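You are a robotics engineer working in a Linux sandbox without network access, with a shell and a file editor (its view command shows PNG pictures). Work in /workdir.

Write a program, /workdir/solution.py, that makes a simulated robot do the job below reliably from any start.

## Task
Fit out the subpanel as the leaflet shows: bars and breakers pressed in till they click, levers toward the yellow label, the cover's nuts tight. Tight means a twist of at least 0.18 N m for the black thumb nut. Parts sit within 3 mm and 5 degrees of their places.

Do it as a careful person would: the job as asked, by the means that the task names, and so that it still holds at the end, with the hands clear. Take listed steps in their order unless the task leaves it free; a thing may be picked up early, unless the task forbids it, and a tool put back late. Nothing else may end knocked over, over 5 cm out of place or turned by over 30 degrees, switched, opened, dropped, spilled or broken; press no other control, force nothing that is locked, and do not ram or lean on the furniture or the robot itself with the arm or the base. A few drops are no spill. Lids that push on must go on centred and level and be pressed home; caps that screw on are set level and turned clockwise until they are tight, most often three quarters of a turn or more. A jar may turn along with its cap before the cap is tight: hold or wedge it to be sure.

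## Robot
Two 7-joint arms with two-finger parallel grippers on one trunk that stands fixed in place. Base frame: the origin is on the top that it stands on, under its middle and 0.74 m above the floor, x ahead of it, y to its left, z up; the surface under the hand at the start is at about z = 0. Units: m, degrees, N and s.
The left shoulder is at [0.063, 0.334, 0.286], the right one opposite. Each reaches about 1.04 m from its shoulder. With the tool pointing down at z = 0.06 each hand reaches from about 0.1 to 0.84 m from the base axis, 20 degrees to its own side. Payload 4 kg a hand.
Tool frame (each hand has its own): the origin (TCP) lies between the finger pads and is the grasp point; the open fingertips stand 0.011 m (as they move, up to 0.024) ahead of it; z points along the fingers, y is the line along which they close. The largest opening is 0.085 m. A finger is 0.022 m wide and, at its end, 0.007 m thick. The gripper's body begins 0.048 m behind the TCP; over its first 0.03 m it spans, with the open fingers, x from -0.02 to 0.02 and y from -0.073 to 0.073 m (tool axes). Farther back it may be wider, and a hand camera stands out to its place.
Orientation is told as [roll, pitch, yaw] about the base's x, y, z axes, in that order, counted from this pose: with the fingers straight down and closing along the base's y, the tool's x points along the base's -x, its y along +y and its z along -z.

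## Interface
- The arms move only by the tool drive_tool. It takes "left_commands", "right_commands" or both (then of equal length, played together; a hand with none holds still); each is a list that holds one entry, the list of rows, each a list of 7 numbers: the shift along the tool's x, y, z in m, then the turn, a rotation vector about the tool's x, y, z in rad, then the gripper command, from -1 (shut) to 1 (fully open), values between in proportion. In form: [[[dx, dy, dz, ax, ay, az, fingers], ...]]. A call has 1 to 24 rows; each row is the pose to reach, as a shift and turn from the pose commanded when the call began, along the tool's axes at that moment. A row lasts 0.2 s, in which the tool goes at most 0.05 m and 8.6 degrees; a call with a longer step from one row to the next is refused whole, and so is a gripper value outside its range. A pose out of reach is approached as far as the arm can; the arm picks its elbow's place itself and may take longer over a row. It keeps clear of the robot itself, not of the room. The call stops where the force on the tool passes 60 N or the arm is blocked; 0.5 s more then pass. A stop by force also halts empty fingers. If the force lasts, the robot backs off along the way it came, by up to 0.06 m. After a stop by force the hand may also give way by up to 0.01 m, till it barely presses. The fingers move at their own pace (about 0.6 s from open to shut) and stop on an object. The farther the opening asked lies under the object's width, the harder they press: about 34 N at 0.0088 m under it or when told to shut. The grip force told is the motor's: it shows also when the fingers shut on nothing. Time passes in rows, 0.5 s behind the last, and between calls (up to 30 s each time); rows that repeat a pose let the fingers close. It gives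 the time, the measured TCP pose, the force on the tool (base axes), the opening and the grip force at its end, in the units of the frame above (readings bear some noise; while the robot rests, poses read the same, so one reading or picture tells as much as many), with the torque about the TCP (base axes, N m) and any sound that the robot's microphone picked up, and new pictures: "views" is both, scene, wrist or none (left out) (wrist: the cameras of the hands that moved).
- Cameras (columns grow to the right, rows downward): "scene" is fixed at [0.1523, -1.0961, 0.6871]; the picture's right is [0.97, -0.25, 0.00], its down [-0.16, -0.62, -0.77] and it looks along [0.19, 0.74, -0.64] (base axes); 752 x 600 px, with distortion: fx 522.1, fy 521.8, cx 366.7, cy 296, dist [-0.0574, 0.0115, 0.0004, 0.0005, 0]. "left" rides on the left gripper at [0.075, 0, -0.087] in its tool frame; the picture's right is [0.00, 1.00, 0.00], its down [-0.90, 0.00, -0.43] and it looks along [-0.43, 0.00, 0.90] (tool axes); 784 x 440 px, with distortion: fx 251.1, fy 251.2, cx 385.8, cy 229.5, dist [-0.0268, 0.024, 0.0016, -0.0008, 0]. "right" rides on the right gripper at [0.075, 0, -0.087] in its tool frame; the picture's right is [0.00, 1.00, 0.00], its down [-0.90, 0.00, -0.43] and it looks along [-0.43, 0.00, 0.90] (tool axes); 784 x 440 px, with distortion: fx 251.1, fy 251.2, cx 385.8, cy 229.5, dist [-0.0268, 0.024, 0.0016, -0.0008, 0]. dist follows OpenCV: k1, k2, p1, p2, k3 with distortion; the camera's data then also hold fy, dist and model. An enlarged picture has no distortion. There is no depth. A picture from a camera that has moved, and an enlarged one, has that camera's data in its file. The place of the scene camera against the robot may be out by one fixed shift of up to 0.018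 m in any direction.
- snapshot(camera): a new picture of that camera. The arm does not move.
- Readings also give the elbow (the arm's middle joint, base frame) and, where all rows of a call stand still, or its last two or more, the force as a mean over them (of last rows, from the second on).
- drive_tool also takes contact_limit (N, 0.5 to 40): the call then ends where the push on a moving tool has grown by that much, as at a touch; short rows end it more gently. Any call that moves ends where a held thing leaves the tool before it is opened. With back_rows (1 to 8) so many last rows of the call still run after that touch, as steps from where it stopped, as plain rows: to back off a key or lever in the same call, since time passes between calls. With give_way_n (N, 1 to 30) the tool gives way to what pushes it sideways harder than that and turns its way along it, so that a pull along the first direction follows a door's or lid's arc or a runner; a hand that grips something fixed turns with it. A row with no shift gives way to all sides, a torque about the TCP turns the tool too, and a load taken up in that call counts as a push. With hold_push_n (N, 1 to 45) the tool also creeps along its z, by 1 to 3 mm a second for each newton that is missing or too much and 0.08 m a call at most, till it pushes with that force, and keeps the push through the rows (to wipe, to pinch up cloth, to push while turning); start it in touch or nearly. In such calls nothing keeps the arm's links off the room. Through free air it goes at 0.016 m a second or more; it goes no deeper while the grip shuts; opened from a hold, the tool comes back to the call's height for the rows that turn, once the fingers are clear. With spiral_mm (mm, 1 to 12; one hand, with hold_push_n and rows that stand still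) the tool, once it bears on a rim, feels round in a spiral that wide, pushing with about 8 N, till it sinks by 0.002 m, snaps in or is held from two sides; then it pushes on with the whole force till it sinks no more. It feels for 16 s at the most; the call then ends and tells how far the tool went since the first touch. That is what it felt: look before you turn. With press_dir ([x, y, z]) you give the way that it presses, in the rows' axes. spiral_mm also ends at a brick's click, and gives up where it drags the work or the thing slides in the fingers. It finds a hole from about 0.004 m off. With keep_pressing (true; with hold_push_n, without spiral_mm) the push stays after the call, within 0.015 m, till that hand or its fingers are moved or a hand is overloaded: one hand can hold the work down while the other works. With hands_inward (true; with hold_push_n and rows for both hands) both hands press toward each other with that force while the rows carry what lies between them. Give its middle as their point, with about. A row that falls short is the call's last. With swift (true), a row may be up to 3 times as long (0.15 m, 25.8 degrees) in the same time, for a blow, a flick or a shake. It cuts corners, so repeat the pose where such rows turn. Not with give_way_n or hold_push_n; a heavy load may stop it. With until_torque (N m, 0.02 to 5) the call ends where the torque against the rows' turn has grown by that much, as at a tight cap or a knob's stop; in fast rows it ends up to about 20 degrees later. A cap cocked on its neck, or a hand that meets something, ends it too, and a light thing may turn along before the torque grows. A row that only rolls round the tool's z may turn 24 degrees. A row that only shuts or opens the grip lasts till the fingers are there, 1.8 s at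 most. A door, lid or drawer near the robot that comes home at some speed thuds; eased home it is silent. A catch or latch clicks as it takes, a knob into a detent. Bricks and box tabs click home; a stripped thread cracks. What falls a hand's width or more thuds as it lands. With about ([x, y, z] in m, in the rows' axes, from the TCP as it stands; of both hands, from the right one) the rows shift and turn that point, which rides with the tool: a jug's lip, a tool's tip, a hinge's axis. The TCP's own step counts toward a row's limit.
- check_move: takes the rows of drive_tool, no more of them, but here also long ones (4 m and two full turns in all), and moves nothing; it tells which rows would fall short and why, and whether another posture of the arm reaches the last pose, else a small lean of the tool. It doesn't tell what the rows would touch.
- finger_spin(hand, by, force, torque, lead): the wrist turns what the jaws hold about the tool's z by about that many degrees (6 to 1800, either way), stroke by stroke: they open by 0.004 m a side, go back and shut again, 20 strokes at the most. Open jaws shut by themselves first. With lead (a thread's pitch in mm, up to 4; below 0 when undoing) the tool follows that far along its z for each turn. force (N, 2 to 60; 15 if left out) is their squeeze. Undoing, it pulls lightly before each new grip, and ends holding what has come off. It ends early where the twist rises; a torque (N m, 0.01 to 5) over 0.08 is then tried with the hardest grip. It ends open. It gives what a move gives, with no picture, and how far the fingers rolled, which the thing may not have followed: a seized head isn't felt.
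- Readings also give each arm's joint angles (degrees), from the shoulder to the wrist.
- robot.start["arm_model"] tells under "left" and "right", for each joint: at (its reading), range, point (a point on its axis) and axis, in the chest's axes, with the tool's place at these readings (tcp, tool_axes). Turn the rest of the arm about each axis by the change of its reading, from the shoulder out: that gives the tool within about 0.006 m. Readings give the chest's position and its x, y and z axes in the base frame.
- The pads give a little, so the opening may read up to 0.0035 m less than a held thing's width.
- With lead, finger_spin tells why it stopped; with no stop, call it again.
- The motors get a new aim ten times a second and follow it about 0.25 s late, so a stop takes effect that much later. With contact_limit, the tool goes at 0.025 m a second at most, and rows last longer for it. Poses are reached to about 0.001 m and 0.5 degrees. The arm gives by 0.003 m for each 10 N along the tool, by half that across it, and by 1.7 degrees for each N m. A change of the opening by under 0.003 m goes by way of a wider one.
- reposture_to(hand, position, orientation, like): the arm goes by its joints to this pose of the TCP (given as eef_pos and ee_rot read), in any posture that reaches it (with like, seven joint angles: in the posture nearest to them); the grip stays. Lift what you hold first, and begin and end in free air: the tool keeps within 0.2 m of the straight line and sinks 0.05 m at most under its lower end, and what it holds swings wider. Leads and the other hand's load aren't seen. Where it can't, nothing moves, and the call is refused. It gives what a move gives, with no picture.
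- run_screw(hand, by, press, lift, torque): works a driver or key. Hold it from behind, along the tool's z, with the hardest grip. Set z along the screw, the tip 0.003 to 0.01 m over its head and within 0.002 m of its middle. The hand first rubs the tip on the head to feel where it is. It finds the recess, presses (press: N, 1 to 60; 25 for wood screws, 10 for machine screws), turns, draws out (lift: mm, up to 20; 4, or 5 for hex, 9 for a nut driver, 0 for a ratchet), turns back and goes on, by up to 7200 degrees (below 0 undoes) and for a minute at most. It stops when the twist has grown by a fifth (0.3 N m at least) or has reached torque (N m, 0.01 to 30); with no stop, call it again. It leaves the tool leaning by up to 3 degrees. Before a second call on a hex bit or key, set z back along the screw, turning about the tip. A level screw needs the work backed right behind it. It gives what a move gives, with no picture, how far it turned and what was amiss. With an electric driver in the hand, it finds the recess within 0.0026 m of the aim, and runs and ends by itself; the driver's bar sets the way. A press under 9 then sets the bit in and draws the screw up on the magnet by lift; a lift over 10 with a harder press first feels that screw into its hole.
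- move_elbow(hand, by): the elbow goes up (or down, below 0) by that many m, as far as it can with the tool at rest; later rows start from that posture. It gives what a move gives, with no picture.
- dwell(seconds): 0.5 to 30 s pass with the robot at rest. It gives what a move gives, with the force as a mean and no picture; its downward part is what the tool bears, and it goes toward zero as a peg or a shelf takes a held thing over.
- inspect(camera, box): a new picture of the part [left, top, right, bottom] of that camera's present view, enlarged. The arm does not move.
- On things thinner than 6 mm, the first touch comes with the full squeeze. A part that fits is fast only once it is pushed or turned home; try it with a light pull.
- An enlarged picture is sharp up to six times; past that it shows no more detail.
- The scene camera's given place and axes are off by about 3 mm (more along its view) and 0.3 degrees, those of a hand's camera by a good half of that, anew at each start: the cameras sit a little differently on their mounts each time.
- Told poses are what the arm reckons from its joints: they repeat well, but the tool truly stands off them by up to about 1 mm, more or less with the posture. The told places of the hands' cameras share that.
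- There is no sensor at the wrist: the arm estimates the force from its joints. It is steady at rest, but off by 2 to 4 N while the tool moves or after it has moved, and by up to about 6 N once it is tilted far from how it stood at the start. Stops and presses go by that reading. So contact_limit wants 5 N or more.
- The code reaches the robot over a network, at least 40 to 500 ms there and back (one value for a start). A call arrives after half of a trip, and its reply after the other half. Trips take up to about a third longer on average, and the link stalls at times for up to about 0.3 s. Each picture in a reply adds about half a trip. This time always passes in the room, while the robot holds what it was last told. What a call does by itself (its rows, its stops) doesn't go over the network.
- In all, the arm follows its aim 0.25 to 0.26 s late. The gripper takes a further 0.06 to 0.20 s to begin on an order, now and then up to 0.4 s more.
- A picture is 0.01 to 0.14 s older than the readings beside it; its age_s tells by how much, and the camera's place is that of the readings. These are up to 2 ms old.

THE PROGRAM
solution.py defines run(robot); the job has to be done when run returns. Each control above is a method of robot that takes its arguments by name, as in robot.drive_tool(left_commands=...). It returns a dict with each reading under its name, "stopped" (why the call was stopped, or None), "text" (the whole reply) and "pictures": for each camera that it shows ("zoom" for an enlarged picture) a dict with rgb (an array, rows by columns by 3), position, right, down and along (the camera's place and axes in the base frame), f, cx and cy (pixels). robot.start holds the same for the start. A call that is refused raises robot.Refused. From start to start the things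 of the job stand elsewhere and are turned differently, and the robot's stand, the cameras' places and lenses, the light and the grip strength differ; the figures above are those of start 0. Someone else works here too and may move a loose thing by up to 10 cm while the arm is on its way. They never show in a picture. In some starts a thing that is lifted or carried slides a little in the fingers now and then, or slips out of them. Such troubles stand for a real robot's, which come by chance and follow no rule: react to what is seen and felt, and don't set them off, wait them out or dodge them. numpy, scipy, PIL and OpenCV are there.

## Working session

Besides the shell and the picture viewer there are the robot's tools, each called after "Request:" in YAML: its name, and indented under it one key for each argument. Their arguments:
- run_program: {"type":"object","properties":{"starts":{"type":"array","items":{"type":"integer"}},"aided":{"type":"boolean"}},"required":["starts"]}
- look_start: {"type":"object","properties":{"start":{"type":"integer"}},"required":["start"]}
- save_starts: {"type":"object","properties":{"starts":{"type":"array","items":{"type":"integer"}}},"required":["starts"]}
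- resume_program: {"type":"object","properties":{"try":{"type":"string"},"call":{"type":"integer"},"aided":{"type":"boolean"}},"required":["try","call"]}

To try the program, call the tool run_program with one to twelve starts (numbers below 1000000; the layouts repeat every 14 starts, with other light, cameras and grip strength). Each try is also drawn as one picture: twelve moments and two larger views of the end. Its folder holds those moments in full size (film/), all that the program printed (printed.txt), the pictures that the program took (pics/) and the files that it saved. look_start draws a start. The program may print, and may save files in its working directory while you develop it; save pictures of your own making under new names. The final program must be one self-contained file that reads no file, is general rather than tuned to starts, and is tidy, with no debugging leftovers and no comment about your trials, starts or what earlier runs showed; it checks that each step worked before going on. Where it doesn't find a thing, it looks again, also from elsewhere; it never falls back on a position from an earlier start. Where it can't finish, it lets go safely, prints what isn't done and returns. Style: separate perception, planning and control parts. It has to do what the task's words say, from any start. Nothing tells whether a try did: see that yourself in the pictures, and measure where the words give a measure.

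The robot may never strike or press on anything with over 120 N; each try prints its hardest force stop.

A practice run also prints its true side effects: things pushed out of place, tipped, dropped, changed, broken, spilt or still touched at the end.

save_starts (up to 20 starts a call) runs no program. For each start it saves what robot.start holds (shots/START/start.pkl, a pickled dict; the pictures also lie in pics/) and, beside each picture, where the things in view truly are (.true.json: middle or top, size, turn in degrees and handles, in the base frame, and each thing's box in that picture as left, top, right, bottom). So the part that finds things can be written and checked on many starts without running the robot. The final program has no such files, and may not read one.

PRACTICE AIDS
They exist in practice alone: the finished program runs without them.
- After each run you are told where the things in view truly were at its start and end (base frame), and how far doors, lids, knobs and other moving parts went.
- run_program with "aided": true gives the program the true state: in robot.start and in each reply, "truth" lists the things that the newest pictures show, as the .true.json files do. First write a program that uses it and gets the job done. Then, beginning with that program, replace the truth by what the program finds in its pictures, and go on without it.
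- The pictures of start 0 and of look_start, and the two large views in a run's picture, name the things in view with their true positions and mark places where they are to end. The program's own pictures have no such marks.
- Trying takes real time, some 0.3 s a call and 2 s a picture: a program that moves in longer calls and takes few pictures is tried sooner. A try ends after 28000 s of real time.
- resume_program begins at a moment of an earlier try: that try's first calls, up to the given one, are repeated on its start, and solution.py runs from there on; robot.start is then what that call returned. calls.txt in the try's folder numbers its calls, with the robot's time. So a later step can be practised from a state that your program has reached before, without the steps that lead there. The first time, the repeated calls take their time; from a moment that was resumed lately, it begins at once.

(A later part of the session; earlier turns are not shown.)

Request:
run_program:
  starts: [59,56]
  aided: true

```text
start 59: the program ran to its end; ended at 724 s after 456 calls; force stops 0; side effects: none; picture: runs/025_start59/film.png
truly, at the start (base frame, m): subpanel housing middle [0.346, 0.22, 0.044], turned -91.0 degrees; cable grommet middle [0.043, 0.603, 0.015], turned -112.0 degrees; cable grommet middle [0.126, 0.213, 0.015], turned 173.0 degrees; subpanel cover middle [0.287, -0.211, 0.015], turned 2.0 degrees; green double breaker middle [0.33, 0.478, 0.037], turned -90.0 degrees; red breaker middle [0.239, 0.47, 0.037], turned 37.0 degrees; yellow breaker middle [0.425, 0.514, 0.037], turned -90.0 degrees; blue breaker middle [0.096, 0.521, 0.033], turned 69.0 degrees; red breaker middle [0.399, 0.749, 0.033], turned 8.0 degrees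; blue breaker middle [0.333, 0.555, 0.037], turned 176.0 degrees; yellow breaker middle [0.328, 0.735, 0.033], turned 75.0 degrees; white neutral bar middle [0.189, -0.015, 0.012], turned 160.0 degrees; green ground bar middle [0.206, 0.703, 0.012], turned 143.0 degrees; black thumb nut middle [0.189, 0.609, 0.015], turned 88.0 degrees; black thumb nut middle [0.153, 0.413, 0.011], turned 159.0 degrees; subpanel leaflet middle [0.59, 0.168, 0.133], turned -89.0 degrees
truly, at the end (base frame, m): subpanel housing middle [0.346, 0.221, 0.044], turned -91.0 degrees; cable grommet middle [0.043, 0.603, 0.015], turned -112.0 degrees; cable grommet middle [0.126, 0.213, 0.015], turned 173.0 degrees; subpanel cover middle [0.347, 0.222, 0.083], turned -91.0 degrees; green double breaker middle [0.33, 0.478, 0.037], turned -90.0 degrees; red breaker middle [0.239, 0.47, 0.037], turned 37.0 degrees; yellow breaker middle [0.425, 0.514, 0.037], turned -90.0 degrees; blue breaker middle [0.096, 0.521, 0.033], turned 69.0 degrees; red breaker middle [0.399, 0.749, 0.033], turned 8.0 degrees; blue breaker middle [0.333, 0.555, 0.037], turned 176.0 degrees; yellow breaker middle [0.328, 0.735, 0.033], turned 75.0 degrees; white neutral bar middle [0.189, -0.015, 0.012], turned 160.0 degrees; green ground bar middle [0.206, 0.703, 0.012], turned 143.0 degrees; black thumb nut middle [0.274, 0.356, 0.085], turned -12.0 degrees; black thumb nut middle [0.153, 0.413, 0.011], turned 159.0 degrees; cream breaker tray middle [0.325, 0.54, 0.007], turned -90.0 degrees
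6] w26.5 g23 [0.28 0.09 0.11] [([0.274, 0.356, 0.085], -10.0)]
 607 c414 3 135 [274.3 355.5 109.2 | 179.7 0.1 -105.1] F[-1.6 -1.4  1.8] T[0.31 0.32 0.05] w26.9 g24 [ 0.08  0.   -0.04] [([0.274, 0.356, 0.085], -10.0)]
 612 c419 3 150 [274.8 356.7 109.0 | 179.7 0.1 -119.5] F[-3.2  0.8  0.9] T[0.39 0.06 0.27] w26.0 g24 [0.36 0.28 0.37] [([0.274, 0.356, 0.085], -10.0)]
 617 c424 3 165 [274.7 356.1 108.8 | 179.7 0.0 -135.2] F[-0.8  0.2  0.5] T[ 0.01 -0.05  0.21] w26.9 g24 [ 0.14  0.01 -0.12] [([0.274, 0.356, 0.085], -10.0)]
 622 c429 3 180 [274.6 356.0 108.8 | 179.8 -0.1 -150.4] F[-2.9  0.   1.2] T[0.36 0.01 0.05] w26.0 g24 [-0.24 -0.15 -0.24] [([0.274, 0.356, 0.085], -10.0)]
 629 c435 open [275.2 356.1 108.9 | 179.6 -0.1 -150.5] F[ 0.3 -1.4  0.6] T[0.18 0.18 0.1 ] w34.0 g0 [0.05 0.04 0.02 0.01] [([0.274, 0.356, 0.085], -10.0)]
 648 c438      finger_spin  stopped: the twist at the wrist rose to the torque asked for | heard: None | F [-1.1, -0.4, 1.5] z 109.6 w 41.2 21.0
 648 c439 spin 0.2 the twist at the wrist rose to the torque asked for 21.0 2 [274.3 356.3 109.6 | -179.9 0.3 -83.0] F[-1.1 -0.4  1.5] T[-0.02 -0.15  0.09] w41.2 g0 [([0.274, 0.356, 0.085], -10.0)]
 664 c441      finger_spin  stopped: the twist at the wrist rose to the torque asked for | heard: None | F [0.4, -1.0, 0.2] z 109.9 w 41.2 21.0
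 664 c442 spin 0.25 the twist at the wrist rose to the torque asked for 21.0 2 [274.5 355.9 109.9 | -179.9 0.1 -83.8] F[ 0.4 -1.   0.2] T[0.06 0.08 0.07] w41.2 g0 [([0.275, 0.356, 0.085], -11.0)]
 680 c444      finger_spin  stopped: the twist at the wrist rose to the torque asked for | heard: None | F [-0.8, -0.6, 0.3] z 109.6 w 41.2 21.0
 680 c445 spin 0.3 the twist at the wrist rose to the torque asked for 21.0 2 [274.4 355.7 109.6 | 180.0 0.1 -84.0] F[-0.8 -0.6  0.3] T[ 0.28 -0.09  0.  ] w41.2 g0 [([0.274, 0.356, 0.085], -11.0)]
 696 c447      finger_spin  stopped: the twist at the wrist rose to the torque asked for | heard: None | F [-0.1, -1.3, 1.0] z 109.9 w 41.2 22.0
 696 c448 spin 0.35 the twist at the wrist rose to the torque asked for 22.0 2 [274.3 356.3 109.9 | 180.0 0.1 -84.8] F[-0.1 -1.3  1. ] T[0.21 0.01 0.18] w41.2 g0 [([0.274, 0.356, 0.085], -11.0)]
 707 c451 spin 0.4 None 60.0 1 [274.2 356.1 109.6 | -179.9 0.2 -120.3] F[-1.2 -2.2  1.4] T[ 0.28 -0.14  0.08] w41.2 g0 [([0.274, 0.356, 0.085], -12.0)]
 718 c454 spin 0.5 None 60.0 1 [274.1 355.9 110.2 | 179.8 0.0 -120.3] F[-0.2 -0.8  0.6] T[0.23 0.05 0.03] w41.2 g0 [([0.274, 0.356, 0.085], -12.0)]

start 56: the program ran to its end; ended at 707 s after 466 calls; force stops 0; side effects: none; picture: runs/025_start56/film.png
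truly, at the start (base frame, m): subpanel housing middle [0.356, -0.306, 0.044], turned -72.0 degrees; cable grommet middle [0.24, 0.183, 0.019], turned 121.0 degrees; cable grommet middle [0.18, 0.05, 0.015], turned -41.0 degrees; subpanel cover middle [0.369, -0.667, 0.015], turned 4.0 degrees; green double breaker middle [0.24, 0.271, 0.033], turned -37.0 degrees; red breaker middle [0.405, 0.271, 0.033], turned -39.0 degrees; yellow breaker middle [0.381, 0.122, 0.037], turned 25.0 degrees; blue breaker middle [0.483, 0.18, 0.037], turned 93.0 degrees; red breaker middle [0.146, -0.014, 0.033], turned 68.0 degrees; blue breaker middle [0.456, 0.034, 0.037], turned 32.0 degrees; yellow breaker middle [0.437, -0.057, 0.033], turned -94.0 degrees; white neutral bar middle [0.369, -0.667, 0.016], turned 4.0 degrees; green ground bar middle [0.322, 0.014, 0.016], turned 1.0 degrees; black thumb nut middle [0.158, 0.127, 0.011], turned 18.0 degrees; black thumb nut middle [0.317, 0.059, 0.015], turned 120.0 degrees; subpanel leaflet middle [0.668, -0.204, 0.133], turned -87.0 degrees
truly, at the end (base frame, m): subpanel housing middle [0.355, -0.306, 0.044], turned -72.0 degrees; cable grommet middle [0.24, 0.183, 0.019], turned 121.0 degrees; cable grommet middle [0.18, 0.05, 0.015], turned -41.0 degrees; subpanel cover middle [0.356, -0.306, 0.083], turned 108.0 degrees; green double breaker middle [0.24, 0.271, 0.033], turned -37.0 degrees; red breaker middle [0.405, 0.271, 0.033], turned -39.0 degrees; yellow breaker middle [0.381, 0.122, 0.037], turned 25.0 degrees; blue breaker middle [0.483, 0.18, 0.037], turned 93.0 degrees; red breaker middle [0.146, -0.014, 0.033], turned 68.0 degrees; blue breaker middle [0.456, 0.034, 0.037], turned 32.0 degrees; yellow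 breaker middle [0.437, -0.057, 0.033], turned -94.0 degrees; white neutral bar middle [0.369, -0.667, 0.016], turned 4.0 degrees; green ground bar middle [0.322, 0.014, 0.016], turned 1.0 degrees; black thumb nut middle [0.158, 0.127, 0.011], turned 18.0 degrees; black thumb nut middle [0.243, -0.201, 0.085], turned 41.0 degrees; cream breaker tray middle [0.375, 0.09, 0.007], turned -90.0 degrees
, -0.201, 0.085], 42.0)]
 589 c429 3 150 [244.2 -200.4 109.8 | -179.8 -0.1 -86.6] F[-1.9 -3.9  0.4] T[0.35 0.38 0.54] w27.0 g38 [ 0.26 -0.09 -0.02] [([0.244, -0.201, 0.085], 42.0)]
 594 c434 3 165 [244.3 -200.3 109.7 | -179.9 0.1 -101.8] F[-1.6  1.7 -1.9] T[-0.14  0.3   0.22] w25.5 g38 [0.43 0.34 0.14] [([0.244, -0.201, 0.085], 42.0)]
 599 c439 3 180 [244.1 -200.8 109.7 | -179.9 0.1 -116.6] F[-1.5 -0.4 -1.9] T[0.42 0.65 0.5 ] w27.0 g38 [0.39 0.29 0.63] [([0.244, -0.201, 0.085], 42.0)]
 606 c445 open [243.9 -200.8 108.3 | -180.0 0.2 -117.1] F[ 0.2 -1.5 -0.8] T[0.17 0.13 0.16] w33.4 g0 [0.06 0.08 0.07 0.13] [([0.244, -0.201, 0.085], 42.0)]
 623 c448      finger_spin  stopped: the twist at the wrist rose to the torque asked for | heard: None | F [1.3, -1.4, -0.4] z 110.6 w 39.9 1.0
 623 c449 spin 0.2 the twist at the wrist rose to the torque asked for 1.0 2 [245.6 -200.8 110.6 | -179.8 0.0 -28.9] F[ 1.3 -1.4 -0.4] T[-0.02  0.14  0.2 ] w39.9 g0 [([0.244, -0.201, 0.085], 42.0)]
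 638 c451      finger_spin  stopped: the twist at the wrist rose to the torque asked for | heard: None | F [1.4, -1.9, -2.4] z 110.4 w 38.8 1.0
 638 c452 spin 0.25 the twist at the wrist rose to the torque asked for 1.0 2 [244.4 -200.6 110.4 | -179.9 0.0 -30.6] F[ 1.4 -1.9 -2.4] T[ 0.25  0.31 -0.04] w38.8 g0 [([0.243, -0.201, 0.085], 42.0)]
 653 c454      finger_spin  stopped: the twist at the wrist rose to the torque asked for | heard: None | F [-0.6, -0.3, -0.1] z 110.2 w 38.8 1.0
 653 c455 spin 0.3 the twist at the wrist rose to the torque asked for 1.0 2 [244.8 -200.8 110.2 | 179.9 0.0 -30.9] F[-0.6 -0.3 -0.1] T[ 0.07 -0.04  0.26] w38.8 g0 [([0.243, -0.201, 0.085], 42.0)]
 668 c457      finger_spin  stopped: the twist at the wrist rose to the torque asked for | heard: None | F [2.4, -1.1, 0.3] z 109.9 w 38.8 1.0
 668 c458 spin 0.35 the twist at the wrist rose to the torque asked for 1.0 2 [244.1 -200.5 109.9 | 179.9 0.0 -30.9] F[ 2.4 -1.1  0.3] T[ 0.11  0.27 -0.01] w38.8 g0 [([0.243, -0.201, 0.085], 42.0)]
 683 c460      finger_spin  stopped: the twist at the wrist rose to the torque asked for | heard: None | F [1.2, -1.4, -0.9] z 109.9 w 38.8 2.0
 683 c461 spin 0.4 the twist at the wrist rose to the torque asked for 2.0 2 [244.2 -200.4 109.9 | 180.0 0.0 -31.6] F[ 1.2 -1.4 -0.9] T[0.19 0.19 0.17] w38.8 g0 [([0.243, -0.201, 0.085], 42.0)]
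 702 c464 spin 0.5 None 60.0 3 [244.1 -199.9 109.5 | 180.0 0.2 -90.3] F[ 1.7 -0.8 -1.1] T[0.2  0.22 0.11] w39.5 g0 [([0.243, -0.201, 0.085], 41.0)]
```

```bash
cd /workdir/runs; for s in 59 56; do echo "## $s"; awk '/ nut \[/{f=1} f' 025_start$s/printed.txt | awk '/== thumb/{g=1} g' | sed -E 's/F\[[^]]*\] //; s/\(\[0\.[0-9]+, -?0\.[0-9]+, /(/' | grep -v "spin" | cut -c5-140 | tail -76; done
```

```text
## 59
 c94      drive_tool 8 stopped: stopped in row 10 (left hand): the force on the tool changed by as muc | heard: None | F [-0.4, -1.4, 1.
 c95      drive_tool 16 stopped: stopped in row 5 (left hand): the force on the tool changed by as much | heard: None | F [-0.8, -1.0, 2
 c95    press True at [-0.8 -0.1 4.8 | -0.1 0.1 0.1] 
 c97 strokes ('left', 0, -60, 180, 77) 
 c99 nut [274.2 355.5 81.5 | -0.1 -0.0 -90.4] 0.9333333333333333
 c104 [274.2 355.1 115.8 | 179.9 0.0 29.6] T[0.05 0.06 0.19] w37.6 g0 [(0.092], 34.0)]
 c106 0 [273.6 355.5 115.9 | 179.8 -0.2 -150.8] T[0.41 0.09 0.19] w26.0 g18 [-0.8  0.  -0.6] [(0.091], -148.0)]
 c108 1 [274.0 355.8 115.3 | 179.8 0.1 -150.4] T[ 0.31 -0.14  0.05] w25.6 g19 [ 0.2  0.4 -0.7] 
 c110 2 [273.9 355.9 114.5 | 179.9 0.1 -150.3] T[ 0.13 -0.1   0.17] w25.6 g18 [ 0.   0.3 -1. ] 
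 c113 3 [274.1 356.0 113.9 | 179.8 0.1 -150.4] T[ 0.39 -0.08  0.01] w25.6 g19 [ 0.2  0.3 -1.1] [(0.09], 30.0)]
 c115 4 [274.5 356.2 113.1 | 179.9 0.2 -150.5] T[ 0.09 -0.02  0.02] w25.6 g19 [ 0.6  0.3 -1.4] 
 c117 5 [274.2 356.0 113.0 | 179.9 0.2 -150.5] T[ 0.44 -0.12  0.11] w25.6 g19 [-0. -0. -1.] 
 c120 6 [274.2 356.0 112.6 | 179.8 0.0 -150.8] T[-0.03 -0.01 -0.01] w25.6 g19 [-0.1 -0.  -0.9] [(0.088], -151.0)]
 c122 7 [274.5 356.0 112.3 | 179.9 0.2 -150.3] T[ 0.21 -0.01  0.13] w25.6 g19 [ 0.4 -0.  -0.7] 
 c124 8 [274.4 356.2 111.8 | 179.9 0.2 -150.6] T[ 0.32 -0.3  -0.05] w25.6 g18 [ 0.1  0.2 -0.7] 
 c127 9 [274.7 356.0 110.9 | 179.9 0.2 -150.5] T[ 0.29 -0.07  0.07] w25.6 g19 [ 0.3 -0.1 -1.1] [(0.086], 30.0)]
 c133 open [274.8 355.6 110.8 | -179.7 0.2 29.7] T[ 0.23 -0.02  0.11] w34.0 g0 [0.03 0.   0.04 0.04]
 c138 shut [274.6 355.8 110.8 | -179.7 0.2 29.7] T[ 0.31 -0.11  0.08] w25.6 g24 [0.06 0.06 0.06 0.08]
 c143 0 15 [274.5 355.9 110.8 | -179.7 0.2 14.8] T[ 0.43 -0.19  0.06] w25.6 g24 [0.06 0.08 0.09] [(0.086], 15.0)]
 c148 0 30 [274.5 355.9 110.8 | -179.7 0.2 -0.2] T[ 0.22 -0.23  0.06] w25.6 g24 [0.08 0.07 0.09] [(0.086], 0.0)]
 c153 0 45 [274.5 356.0 110.7 | -179.6 0.2 -15.4] T[ 0.34 -0.16  0.16] w25.6 g24 [ 0.04 -0.03 -0.03] [(0.086], -15.0)]
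 c158 0 60 [274.3 356.4 110.8 | -179.7 0.1 -30.2] T[0.44 0.01 0.15] w25.6 g24 [0.12 0.12 0.12] [(0.086], -30.0)]
 c163 0 75 [274.3 356.5 110.7 | -179.7 0.2 -45.4] T[ 0.24 -0.1   0.21] w25.6 g24 [0.2  0.17 0.2 ] [(0.086], -45.0)]
 c168 0 90 [274.4 356.5 110.7 | -179.8 0.3 -60.2] T[ 0.18 -0.12  0.28] w25.6 g23 [0.3  0.28 0.32] [(0.086], -60.0)]
 c173 0 105 [274.5 356.5 110.6 | -179.8 0.2 -75.2] T[ 0.25 -0.07  0.19] w25.6 g24 [0.09 0.18 0.16] [(0.086], -75.0)]
 c178 0 120 [274.6 356.4 110.6 | -179.9 0.4 -90.4] T[ 0.15 -0.19  0.04] w25.6 g24 [ 0.01 -0.01 -0.02] [(0.086], -90.0)]
 c183 0 135 [274.6 356.4 110.6 | -180.0 0.2 -105.2] T[ 0.25  0.04 -0.09] w25.6 g23 [-0.07 -0.09 -0.1 ] [(0.086], -105.0)]
 c188 0 150 [274.6 356.4 110.5 | -180.0 0.2 -120.0] T[0.12 0.2  0.11] w25.6 g24 [0.13 0.16 0.14] [(0.086], -120.0)]
 c193 0 165 [274.6 356.3 110.5 | 179.9 0.1 -135.2] T[ 0.03 -0.01  0.12] w25.6 g24 [0.09 0.08 0.04] [(0.086], -135.0)]
 c198 0 180 [274.5 356.2 110.4 | 179.9 0.2 -150.5] T[0.17 0.1  0.01] w25.6 g24 [-0.02  0.02  0.  ] [(0.086], -150.0)]
 c204 open [274.7 356.0 109.1 | 179.9 0.1 -150.5] T[ 0.21 -0.03  0.13] w34.0 g0 [0.1  0.14 0.13 0.1 ] [(0.086], -150.0)]
 c210 open [274.2 355.6 110.5 | -179.9 0.1 29.6] T[0.17 0.35 0.03] w34.0 g0 [ 0.03  0.03  0.04 -0.01]
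 c215 shut [274.1 356.0 110.5 | -179.8 0.1 29.6] T[0.41 0.14 0.09] w25.6 g24 [0.1  0.13 0.15 0.15]
 c220 1 15 [274.4 356.2 110.5 | -179.8 0.2 14.8] T[0.44 0.12 0.12] w25.6 g23 [0.13 0.13 0.09] [(0.086], -165.0)]
 c225 1 30 [274.4 356.3 110.4 | -179.8 0.3 -0.2] T[ 0.13 -0.18  0.08] w25.6 g24 [0.17 0.17 0.14] [(0.086], 180.0)]
 c230 1 45 [274.4 356.3 110.4 | -179.9 0.2 -15.4] T[0.06 0.09 0.15] w25.6 g24 [0.12 0.14 0.16] [(0.086], 165.0)]
 c235 1 60 [274.5 356.4 110.3 | -179.9 0.3 -30.4] T[ 0.24 -0.04  0.18] w25.6 g24 [0.18 0.16 0.15] [(0.086], 150.0)]
 c240 1 75 [274.6 356.4 110.3 | -179.9 0.5 -45.1] T[ 0.35 -0.17  0.11] w25.6 g24 [-0.03 -0.09 -0.1 ] [(0.086], 135.0)]
 c245 1 90 [274.7 356.4 110.3 | 180.0 0.5 -60.4] T[0.26 0.13 0.09] w25.6 g24 [0.08 0.05 0.04] [(0.086], 120.0)]
 c250 1 105 [274.7 356.5 110.2 | 179.9 0.3 -75.2] T[0.01 0.23 0.26] w25.6 g24 [0.16 0.19 0.17] [(0.086], 105.0)]
 c255 1 120 [274.8 356.3 110.2 | 179.8 0.4 -90.4] T[0.16 0.24 0.1 ] w25.6 g24 [-0.01 -0.03 -0.05] [(0.086], 90.0)]
 c260 1 135 [274.9 356.4 110.1 | 179.7 0.2 -105.2] T[0.15 0.08 0.09] w25.6 g24 [0.12 0.11 0.12] [(0.086], 75.0)]
 c265 1 150 [274.9 356.3 110.1 | 179.7 0.2 -120.2] T[0.36 0.08 0.03] w25.6 g24 [0.02 0.03 0.05] [(0.086], 60.0)]
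 c270 1 165 [274.9 356.3 110.0 | 179.7 0.2 -135.1] T[ 0.27 -0.01  0.12] w25.6 g24 [0.07 0.08 0.09] [(0.086], 45.0)]
 c275 1 180 [274.9 356.3 110.0 | 179.8 0.0 -150.4] T[-0.02  0.01  0.15] w25.6 g24 [0.13 0.13 0.11] [(0.086], 30.0)]
 c281 open [274.9 356.3 111.0 | 179.8 0.0 -150.4] T[0.15 0.08 0.03] w34.0 g0 [0.04 0.01 0.03 0.05] [(0.085], 30.0)]
 c287 open [275.2 355.3 109.9 | -179.8 0.1 29.6] T[ 0.16 -0.03 -0.01] w34.0 g0 [0.03 0.03 0.03 0.06]
 c292 shut [274.9 356.3 110.1 | -179.7 0.1 29.7] T[0.19 0.01 0.03] w25.6 g24 [0.   0.01 0.02 0.03]
 c297 2 15 [274.9 356.2 110.0 | -179.6 0.1 14.7] T[0.28 0.21 0.21] w25.6 g24 [0.33 0.07 0.29] [(0.085], 15.0)]
 c302 2 30 [275.0 356.2 110.0 | -179.6 0.1 0.3] T[ 0.39 -0.06  0.38] w25.6 g24 [0.24 0.15 0.36] [(0.085], 1.0)]
 c307 2 45 [275.1 356.0 109.8 | -179.6 0.1 -14.7] T[0.57 0.16 0.2 ] w26.5 g24 [0.07 0.18 0.39] [(0.085], -7.0)]
 c312 2 60 [274.8 356.1 109.6 | -179.8 0.1 -30.3] T[0.17 0.06 0.15] w26.9 g24 [-0.02  0.11  0.07] [(0.085], -7.0)]
 c317 2 75 [274.4 356.4 110.2 | -179.8 0.1 -44.7] T[ 0.13 -0.01  0.27] w26.0 g24 [0.31 0.24 0.1 ] [(0.085], -7.0)]
 c322 2 90 [275.0 355.5 110.2 | -179.9 -0.1 -60.0] T[ 0.27 -0.13  0.24] w26.9 g24 [0.1  0.2  0.18] [(0.085], -8.0)]
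 c327 2 105 [274.9 355.3 110.6 | 179.9 0.0 -75.5] T[ 0.02  0.08 -0.01] w26.0 g24 [-0.3  -0.15  0.04] [(0.085], -7.0)]
 c332 2 120 [274.6 356.3 110.3 | 179.9 0.1 -89.7] T[ 0.51 -0.2   0.4 ] w26.9 g24 [0.21 0.2  0.2 ] [(0.085], -8.0)]
 c337 2 135 [274.3 355.6 110.5 | -180.0 0.1 -105.2] T[ 0.11 -0.04  0.3 ] w26.9 g24 [ 0.13 -0.01  0.02] [(0.085], -8.0)]
 c342 2 150 [274.3 355.9 110.4 | 179.9 0.1 -119.7] T[0.36 0.14 0.18] w26.0 g24 [-0.03  0.27  0.04] [(0.085], -8.0)]
 c347 2 165 [274.3 356.2 110.4 | -180.0 0.1 -135.0] T[0.4  0.12 0.28] w26.9 g24 [0.05 0.19 0.19] [(0.085], -9.0)]
 c352 2 180 [274.4 356.2 110.4 | -180.0 0.1 -150.2] T[ 0.31 -0.16 -0.03] w26.0 g24 [ 0.11 -0.09 -0.23] [(0.085], -9.0)]
 c358 open [274.4 356.2 110.3 | 179.9 0.0 -150.3] T[ 0.35 -0.02  0.08] w34.0 g0 [0.07 0.06 0.1  0.08] [(0.085], -9.0)]
 c364 open [275.1 355.9 109.5 | -179.8 0.1 29.8] T[-0.1  -0.07 -0.01] w34.0 g0 [0.   0.   0.   0.05]
 c369 shut [274.8 356.4 109.6 | -179.7 0.1 29.8] T[0.09 0.11 0.08] w26.0 g24 [-0.02 -0.22 -0.28  0.18]
 c374 3 15 [275.1 356.3 109.4 | -179.5 0.1 15.1] T[ 0.13 -0.23  0.3 ] w26.9 g24 [0.32 0.2  0.33] [(0.085], -9.0)]
 c379 3 30 [274.2 356.3 109.2 | -179.9 0.3 -0.3] T[-0.05  0.01  0.12] w26.5 g24 [-0.03 -0.07 -0.1 ] [(0.085], -8.0)]
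 c384 3 45 [275.7 355.8 109.0 | -179.7 0.1 -14.7] T[ 0.09 -0.16  0.38] w26.5 g24 [0.2  0.28 0.09] [(0.085], -9.0)]
 c389 3 60 [274.4 356.1 109.0 | -179.7 0.4 -30.1] T[0.21 0.12 0.12] w26.9 g24 [-0.01  0.17 -0.14] [(0.085], -9.0)]
 c394 3 75 [275.3 355.2 109.1 | 179.9 0.2 -45.1] T[-0.02  0.15  0.09] w25.6 g24 [ 0.14  0.21 -0.01] [(0.085], -9.0)]
 c399 3 90 [274.6 355.9 109.2 | 179.9 0.1 -59.9] T[ 0.28 -0.03  0.43] w26.9 g24 [0.13 0.28 0.22] [(0.085], -9.0)]
 c404 3 105 [274.4 356.1 109.1 | 180.0 0.1 -75.1] T[ 0.27 -0.24  0.05] w26.5 g24 [ 0.06 -0.15 -0.12] [(0.085], -9.0)]
 c409 3 120 [274.4 355.7 109.0 | -179.9 0.1 -89.9] T[0.19 0.24 0.26] w26.5 g23 [0.28 0.09 0.11] [(0.085], -10.0)]
 c414 3 135 [274.3 355.5 109.2 | 179.7 0.1 -105.1] T[0.31 0.32 0.05] w26.9 g24 [ 0.08  0.   -0.04] [(0.085], -10.0)]
 c419 3 150 [274.8 356.7 109.0 | 179.7 0.1 -119.5] T[0.39 0.06 0.27] w26.0 g24 [0.36 0.28 0.37] [(0.085], -10.0)]
 c424 3 165 [274.7 356.1 108.8 | 179.7 0.0 -135.2] T[ 0.01 -0.05  0.21] w26.9 g24 [ 0.14  0.01 -0.12] [(0.085], -10.0)]
 c429 3 180 [274.6 356.0 108.8 | 179.8 -0.1 -150.4] T[0.36 0.01 0.05] w26.0 g24 [-0.24 -0.15 -0.24] [(0.085], -10.0)]
 c435 open [275.2 356.1 108.9 | 179.6 -0.1 -150.5] T[0.18 0.18 0.1 ] w34.0 g0 [0.05 0.04 0.02 0.01] [(0.085], -10.0)]
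## 56
 c104      drive_tool 8 stopped: stopped in row 8 (right hand): the force on the tool changed by as muc | heard: None | F [1.4, -1.2, 1.
 c105      drive_tool 16 stopped: stopped in row 6 (right hand): the force on the tool changed by as muc | heard: None | F [-2.0, -1.4, 
 c105    press True at [-1.4 -0.2 8.9 | 0.1 0.3 0.4] 
 c107 strokes ('right', 0, -45, 180, 71) 
 c109 nut [245.2 -199.5 80.1 | 0.0 0.0 -72.4] 0.9342105263157895
 c114 [245.5 -199.8 115.0 | 179.9 -0.4 62.5] T[0.28 0.02 0.02] w37.6 g0 [(0.092], 117.0)]
 c116 0 [245.0 -200.9 114.7 | -179.7 0.0 -117.8] T[0.17 0.54 0.09] w27.0 g30 [-0.1 -1.5 -0.5] [(0.091], -64.0)]
 c118 1 [245.2 -199.1 114.4 | -179.8 0.5 -117.6] T[ 0.52 -0.12  0.08] w27.0 g29 [ 0.3  1.3 -0.3] 
 c120 2 [244.3 -201.1 114.5 | -179.8 -0.1 -117.4] T[0.01 0.35 0.2 ] w27.0 g29 [-0.9 -1.7  0.3] 
 c123 3 [244.5 -200.4 113.4 | -179.8 0.1 -117.5] T[0.17 0.12 0.11] w27.0 g30 [-0.2 -0.  -0.3] [(0.09], 115.0)]
 c125 4 [244.5 -200.0 113.5 | -179.8 0.5 -117.5] T[0.11 0.36 0.08] w27.0 g29 [0.  0.6 0.3] 
 c127 5 [244.4 -200.3 113.0 | -179.9 0.1 -117.6] T[0.17 0.29 0.26] w27.0 g30 [-0.3 -0.2  0.3] 
 c130 6 [244.4 -200.4 111.4 | -179.8 0.1 -117.5] T[-0.07  0.17  0.07] w27.0 g30 [-0.1 -0.2 -0.8] [(0.088], -67.0)]
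 c132 7 [244.5 -200.3 111.4 | -179.7 0.3 -117.5] T[0.4  0.2  0.17] w27.0 g30 [ 0.2  0.1 -0.3] 
 c134 8 [244.9 -200.0 110.7 | -179.9 0.5 -117.1] T[0.22 0.13 0.17] w27.0 g29 [ 0.4  0.5 -0.5] 
 c137 9 [244.4 -200.4 110.4 | -180.0 0.0 -117.8] T[0.25 0.45 0.29] w27.0 g29 [-0.5 -0.4 -0.3] [(0.087], 111.0)]
 c143 open [245.1 -200.2 110.0 | 180.0 -0.2 62.8] T[0.23 0.   0.12] w33.4 g0 [0.09 0.08 0.09 0.12]
 c148 shut [244.5 -199.7 110.1 | -179.9 -0.2 62.8] T[0.5  0.04 0.12] w27.0 g38 [0.09 0.1  0.1  0.11]
 c153 0 15 [244.6 -199.8 110.0 | -179.9 -0.2 47.9] T[0.2  0.09 0.13] w27.0 g38 [0.08 0.09 0.11] [(0.086], 95.0)]
 c158 0 30 [244.7 -199.8 110.0 | -179.9 -0.1 32.7] T[0.32 0.35 0.02] w27.0 g38 [0.14 0.14 0.13] [(0.086], 80.0)]
 c163 0 45 [244.8 -199.9 109.9 | -179.9 0.0 17.7] T[-0.01  0.21  0.06] w27.0 g38 [0.1  0.13 0.12] [(0.086], 65.0)]
 c168 0 60 [244.8 -200.0 109.9 | -179.9 -0.2 2.5] T[0.02 0.21 0.03] w27.0 g38 [0.04 0.23 0.02] [(0.086], 50.0)]
 c173 0 75 [244.8 -200.1 109.9 | -179.8 -0.2 -12.1] T[ 0.1   0.14 -0.13] w27.0 g38 [-0.1  -0.09 -0.06] [(0.086], 35.0)]
 c178 0 90 [244.8 -200.1 109.9 | -179.9 -0.1 -27.2] T[ 0.   -0.09  0.26] w27.0 g38 [0.36 0.22 0.23] [(0.086], 20.0)]
 c183 0 105 [244.7 -200.2 109.8 | 180.0 -0.2 -42.1] T[-0.05  0.21  0.06] w27.0 g38 [0.08 0.02 0.  ] [(0.086], 5.0)]
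 c188 0 120 [244.6 -200.3 110.0 | 180.0 -0.1 -57.2] T[0.07 0.33 0.17] w27.0 g37 [0.23 0.17 0.17] [(0.086], -11.0)]
 c193 0 135 [244.6 -200.4 109.9 | -179.9 0.2 -72.1] T[-0.02  0.33  0.22] w27.0 g38 [0.23 0.19 0.25] [(0.086], -26.0)]
 c198 0 150 [244.5 -200.4 109.9 | -179.9 0.2 -87.2] T[ 0.08 -0.13  0.15] w27.0 g37 [ 0.03  0.02 -0.05] [(0.086], -41.0)]
 c203 0 165 [244.3 -200.3 109.8 | -179.8 0.0 -102.3] T[0.21 0.31 0.27] w27.0 g38 [0.2  0.21 0.18] [(0.086], -56.0)]
 c208 0 180 [244.2 -200.2 109.8 | -179.7 -0.1 -117.3] T[0.01 0.08 0.09] w27.0 g38 [0.11 0.03 0.12] [(0.086], -72.0)]
 c214 open [244.3 -200.1 109.9 | -179.6 -0.1 -117.4] T[0.28 0.1  0.18] w34.6 g0 [0.15 0.12 0.16 0.17] [(0.086], -72.0)]
 c220 open [245.0 -199.8 110.2 | 179.9 -0.4 62.5] T[0.41 0.55 0.11] w34.6 g0 [0.09 0.06 0.07 0.01]
 c225 shut [244.7 -199.6 110.3 | 180.0 -0.4 62.5] T[0.53 0.5  0.02] w26.2 g38 [0.05 0.06 0.08 0.08]
 c230 1 15 [244.9 -199.7 110.3 | 180.0 -0.4 48.0] T[ 0.13 -0.03  0.07] w26.2 g37 [0.04 0.04 0.03] [(0.086], -87.0)]
 c235 1 30 [245.1 -199.8 110.2 | 180.0 -0.3 32.7] T[-0.04  0.27  0.16] w26.2 g38 [0.16 0.16 0.18] [(0.086], -102.0)]
 c240 1 45 [245.2 -199.9 110.2 | 179.9 -0.3 17.8] T[-0.01  0.2  -0.01] w26.2 g38 [0.01 0.03 0.  ] [(0.086], -117.0)]
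 c245 1 60 [245.2 -200.1 110.1 | 180.0 -0.2 2.8] T[ 0.6  -0.2  -0.02] w26.2 g38 [0.01 0.   0.  ] [(0.086], -132.0)]
 c250 1 75 [245.2 -200.3 110.0 | 179.9 -0.2 -12.3] T[ 0.02 -0.17  0.05] w26.2 g38 [0.04 0.05 0.06] [(0.086], -147.0)]
 c255 1 90 [245.2 -200.4 110.0 | 179.9 -0.2 -27.5] T[0.35 0.45 0.05] w26.2 g38 [0.06 0.06 0.06] [(0.086], -163.0)]
 c260 1 105 [245.1 -200.6 109.9 | 179.9 -0.2 -42.5] T[ 0.05 -0.18  0.05] w26.2 g38 [0.02 0.02 0.03] [(0.086], -178.0)]
 c265 1 120 [245.0 -200.7 109.9 | 180.0 -0.1 -57.3] T[-0.06  0.42  0.04] w26.2 g37 [0.1  0.08 0.11] [(0.086], 167.0)]
 c270 1 135 [244.9 -200.9 109.8 | 180.0 0.1 -72.5] T[0.3  0.1  0.16] w26.2 g38 [0.07 0.04 0.05] [(0.086], 152.0)]
 c275 1 150 [244.6 -200.9 109.8 | 180.0 0.1 -87.2] T[-0.15  0.12  0.13] w26.2 g38 [0.08 0.07 0.1 ] [(0.086], 137.0)]
 c280 1 165 [244.5 -200.8 109.8 | 179.9 0.0 -102.3] T[0.18 0.34 0.11] w26.2 g37 [-0.01  0.02  0.02] [(0.086], 122.0)]
 c285 1 180 [244.2 -200.8 109.8 | -179.8 -0.0 -117.4] T[-0.01  0.15  0.16] w26.2 g38 [0.08 0.12 0.11] [(0.086], 106.0)]
 c291 open [245.3 -200.3 110.1 | -179.8 0.1 -117.5] T[0.12 0.39 0.17] w34.6 g0 [0.19 0.22 0.25 0.28] [(0.086], 106.0)]
 c297 open [245.3 -200.6 110.5 | 179.9 -0.1 62.8] T[ 0.14 -0.01  0.13] w34.6 g0 [0.12 0.13 0.09 0.11]
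 c302 shut [244.4 -200.0 110.9 | -180.0 -0.1 62.8] T[0.3  0.18 0.01] w26.2 g38 [0.05 0.03 0.02 0.01]
 c307 2 15 [244.5 -200.0 110.8 | -179.9 -0.1 48.2] T[0.36 0.06 0.01] w26.2 g38 [-0.05 -0.05  0.14] [(0.085], 91.0)]
 c312 2 30 [244.5 -200.0 110.8 | 180.0 -0.1 33.1] T[-0.16 -0.09  0.31] w26.2 g38 [0.18 0.21 0.17] [(0.085], 76.0)]
 c317 2 45 [244.6 -200.1 110.7 | -179.8 -0.1 18.6] T[-0.41  0.    0.62] w26.2 g38 [0.25 0.35 0.05] [(0.085], 61.0)]
 c322 2 60 [245.4 -200.0 110.2 | -179.9 -0.3 3.2] T[0.4  0.34 0.29] w27.0 g38 [0.19 0.5  0.21] [(0.085], 55.0)]
 c327 2 75 [244.9 -200.2 109.8 | -179.8 -0.3 -12.2] T[ 0.31  0.17 -0.03] w26.2 g38 [-0.09 -0.03  0.15] [(0.085], 55.0)]
 c332 2 90 [244.8 -200.3 109.7 | -179.8 -0.2 -26.6] T[0.23 0.28 0.27] w25.8 g37 [0.22 0.59 0.15] [(0.085], 49.0)]
 c337 2 105 [244.7 -200.4 109.6 | -179.8 -0.2 -41.6] T[0.21 0.2  0.24] w27.0 g38 [0.31 0.31 0.13] [(0.085], 47.0)]
 c342 2 120 [244.9 -200.9 109.7 | 180.0 -0.2 -57.2] T[-0.21  0.22  0.07] w25.8 g38 [-0.15 -0.15  0.1 ] [(0.085], 47.0)]
 c347 2 135 [244.6 -200.5 109.6 | 180.0 -0.1 -71.3] T[0.12 0.5  0.48] w27.0 g38 [0.5  0.25 0.56] [(0.085], 46.0)]
 c352 2 150 [244.6 -201.1 109.6 | 180.0 -0.2 -86.6] T[0.09 0.07 0.28] w27.0 g38 [ 0.22 -0.15  0.2 ] [(0.085], 46.0)]
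 c357 2 165 [244.8 -199.3 109.8 | -179.9 0.2 -101.2] T[0.45 0.24 0.7 ] w25.8 g37 [0.42 0.17 0.39] [(0.085], 45.0)]
 c362 2 180 [244.5 -200.6 109.5 | 180.0 0.0 -116.5] T[-0.1   0.12  0.38] w27.0 g38 [ 0.37  0.33 -0.04] [(0.085], 45.0)]
 c368 open [244.6 -200.7 109.4 | 179.9 0.0 -117.0] T[0.32 0.23 0.19] w33.4 g0 [0.14 0.13 0.13 0.09] [(0.085], 45.0)]
 c374 open [245.5 -200.6 110.2 | 179.6 -0.2 62.5] T[ 0.12 -0.29 -0.15] w33.4 g0 [-0.07 -0.04 -0.08 -0.11]
 c379 shut [244.2 -199.9 110.2 | 179.9 -0.2 62.6] T[ 0.23  0.26 -0.17] w27.0 g38 [ 0.21  0.17 -0.23 -0.08]
 c384 3 15 [244.4 -199.9 110.0 | 180.0 -0.3 47.9] T[0.28 0.4  0.21] w25.8 g38 [-0.15  0.01  0.26] [(0.085], 45.0)]
 c389 3 30 [245.1 -199.7 109.7 | -179.9 -0.2 33.7] T[ 0.11 -0.06  0.37] w27.0 g38 [-0.08  0.21  0.16] [(0.085], 45.0)]
 c394 3 45 [244.7 -200.1 109.7 | -179.9 -0.3 17.6] T[0.33 0.48 0.16] w27.0 g38 [ 0.06 -0.26  0.06] [(0.085], 45.0)]
 c399 3 60 [244.8 -200.2 110.0 | -179.8 -0.3 3.8] T[0.35 0.17 0.77] w25.8 g38 [0.35 0.3  0.45] [(0.085], 44.0)]
 c404 3 75 [245.0 -200.5 110.3 | -179.7 -0.3 -11.7] T[0.23 0.38 0.35] w27.0 g38 [-0.15  0.12 -0.14] [(0.085], 44.0)]
 c409 3 90 [245.0 -200.7 110.8 | -179.7 -0.3 -27.3] T[-0.11  0.22 -0.04] w25.8 g38 [-0.04 -0.02  0.  ] [(0.085], 44.0)]
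 c414 3 105 [244.3 -200.3 110.3 | -179.9 0.1 -41.4] T[0.39 0.52 0.44] w27.0 g37 [0.4  0.15 0.2 ] [(0.085], 43.0)]
 c419 3 120 [244.9 -201.1 110.0 | 180.0 0.0 -57.1] T[-0.09  0.45  0.22] w26.2 g38 [-0.02  0.1   0.  ] [(0.085], 43.0)]
 c424 3 135 [244.3 -200.4 110.1 | -179.9 -0.3 -71.3] T[0.22 0.3  0.72] w26.2 g38 [0.51 0.17 0.19] [(0.085], 42.0)]
 c429 3 150 [244.2 -200.4 109.8 | -179.8 -0.1 -86.6] T[0.35 0.38 0.54] w27.0 g38 [ 0.26 -0.09 -0.02] [(0.085], 42.0)]
 c434 3 165 [244.3 -200.3 109.7 | -179.9 0.1 -101.8] T[-0.14  0.3   0.22] w25.5 g38 [0.43 0.34 0.14] [(0.085], 42.0)]
 c439 3 180 [244.1 -200.8 109.7 | -179.9 0.1 -116.6] T[0.42 0.65 0.5 ] w27.0 g38 [0.39 0.29 0.63] [(0.085], 42.0)]
 c445 open [243.9 -200.8 108.3 | -180.0 0.2 -117.1] T[0.17 0.13 0.16] w33.4 g0 [0.06 0.08 0.07 0.13] [(0.085], 42.0)]
```

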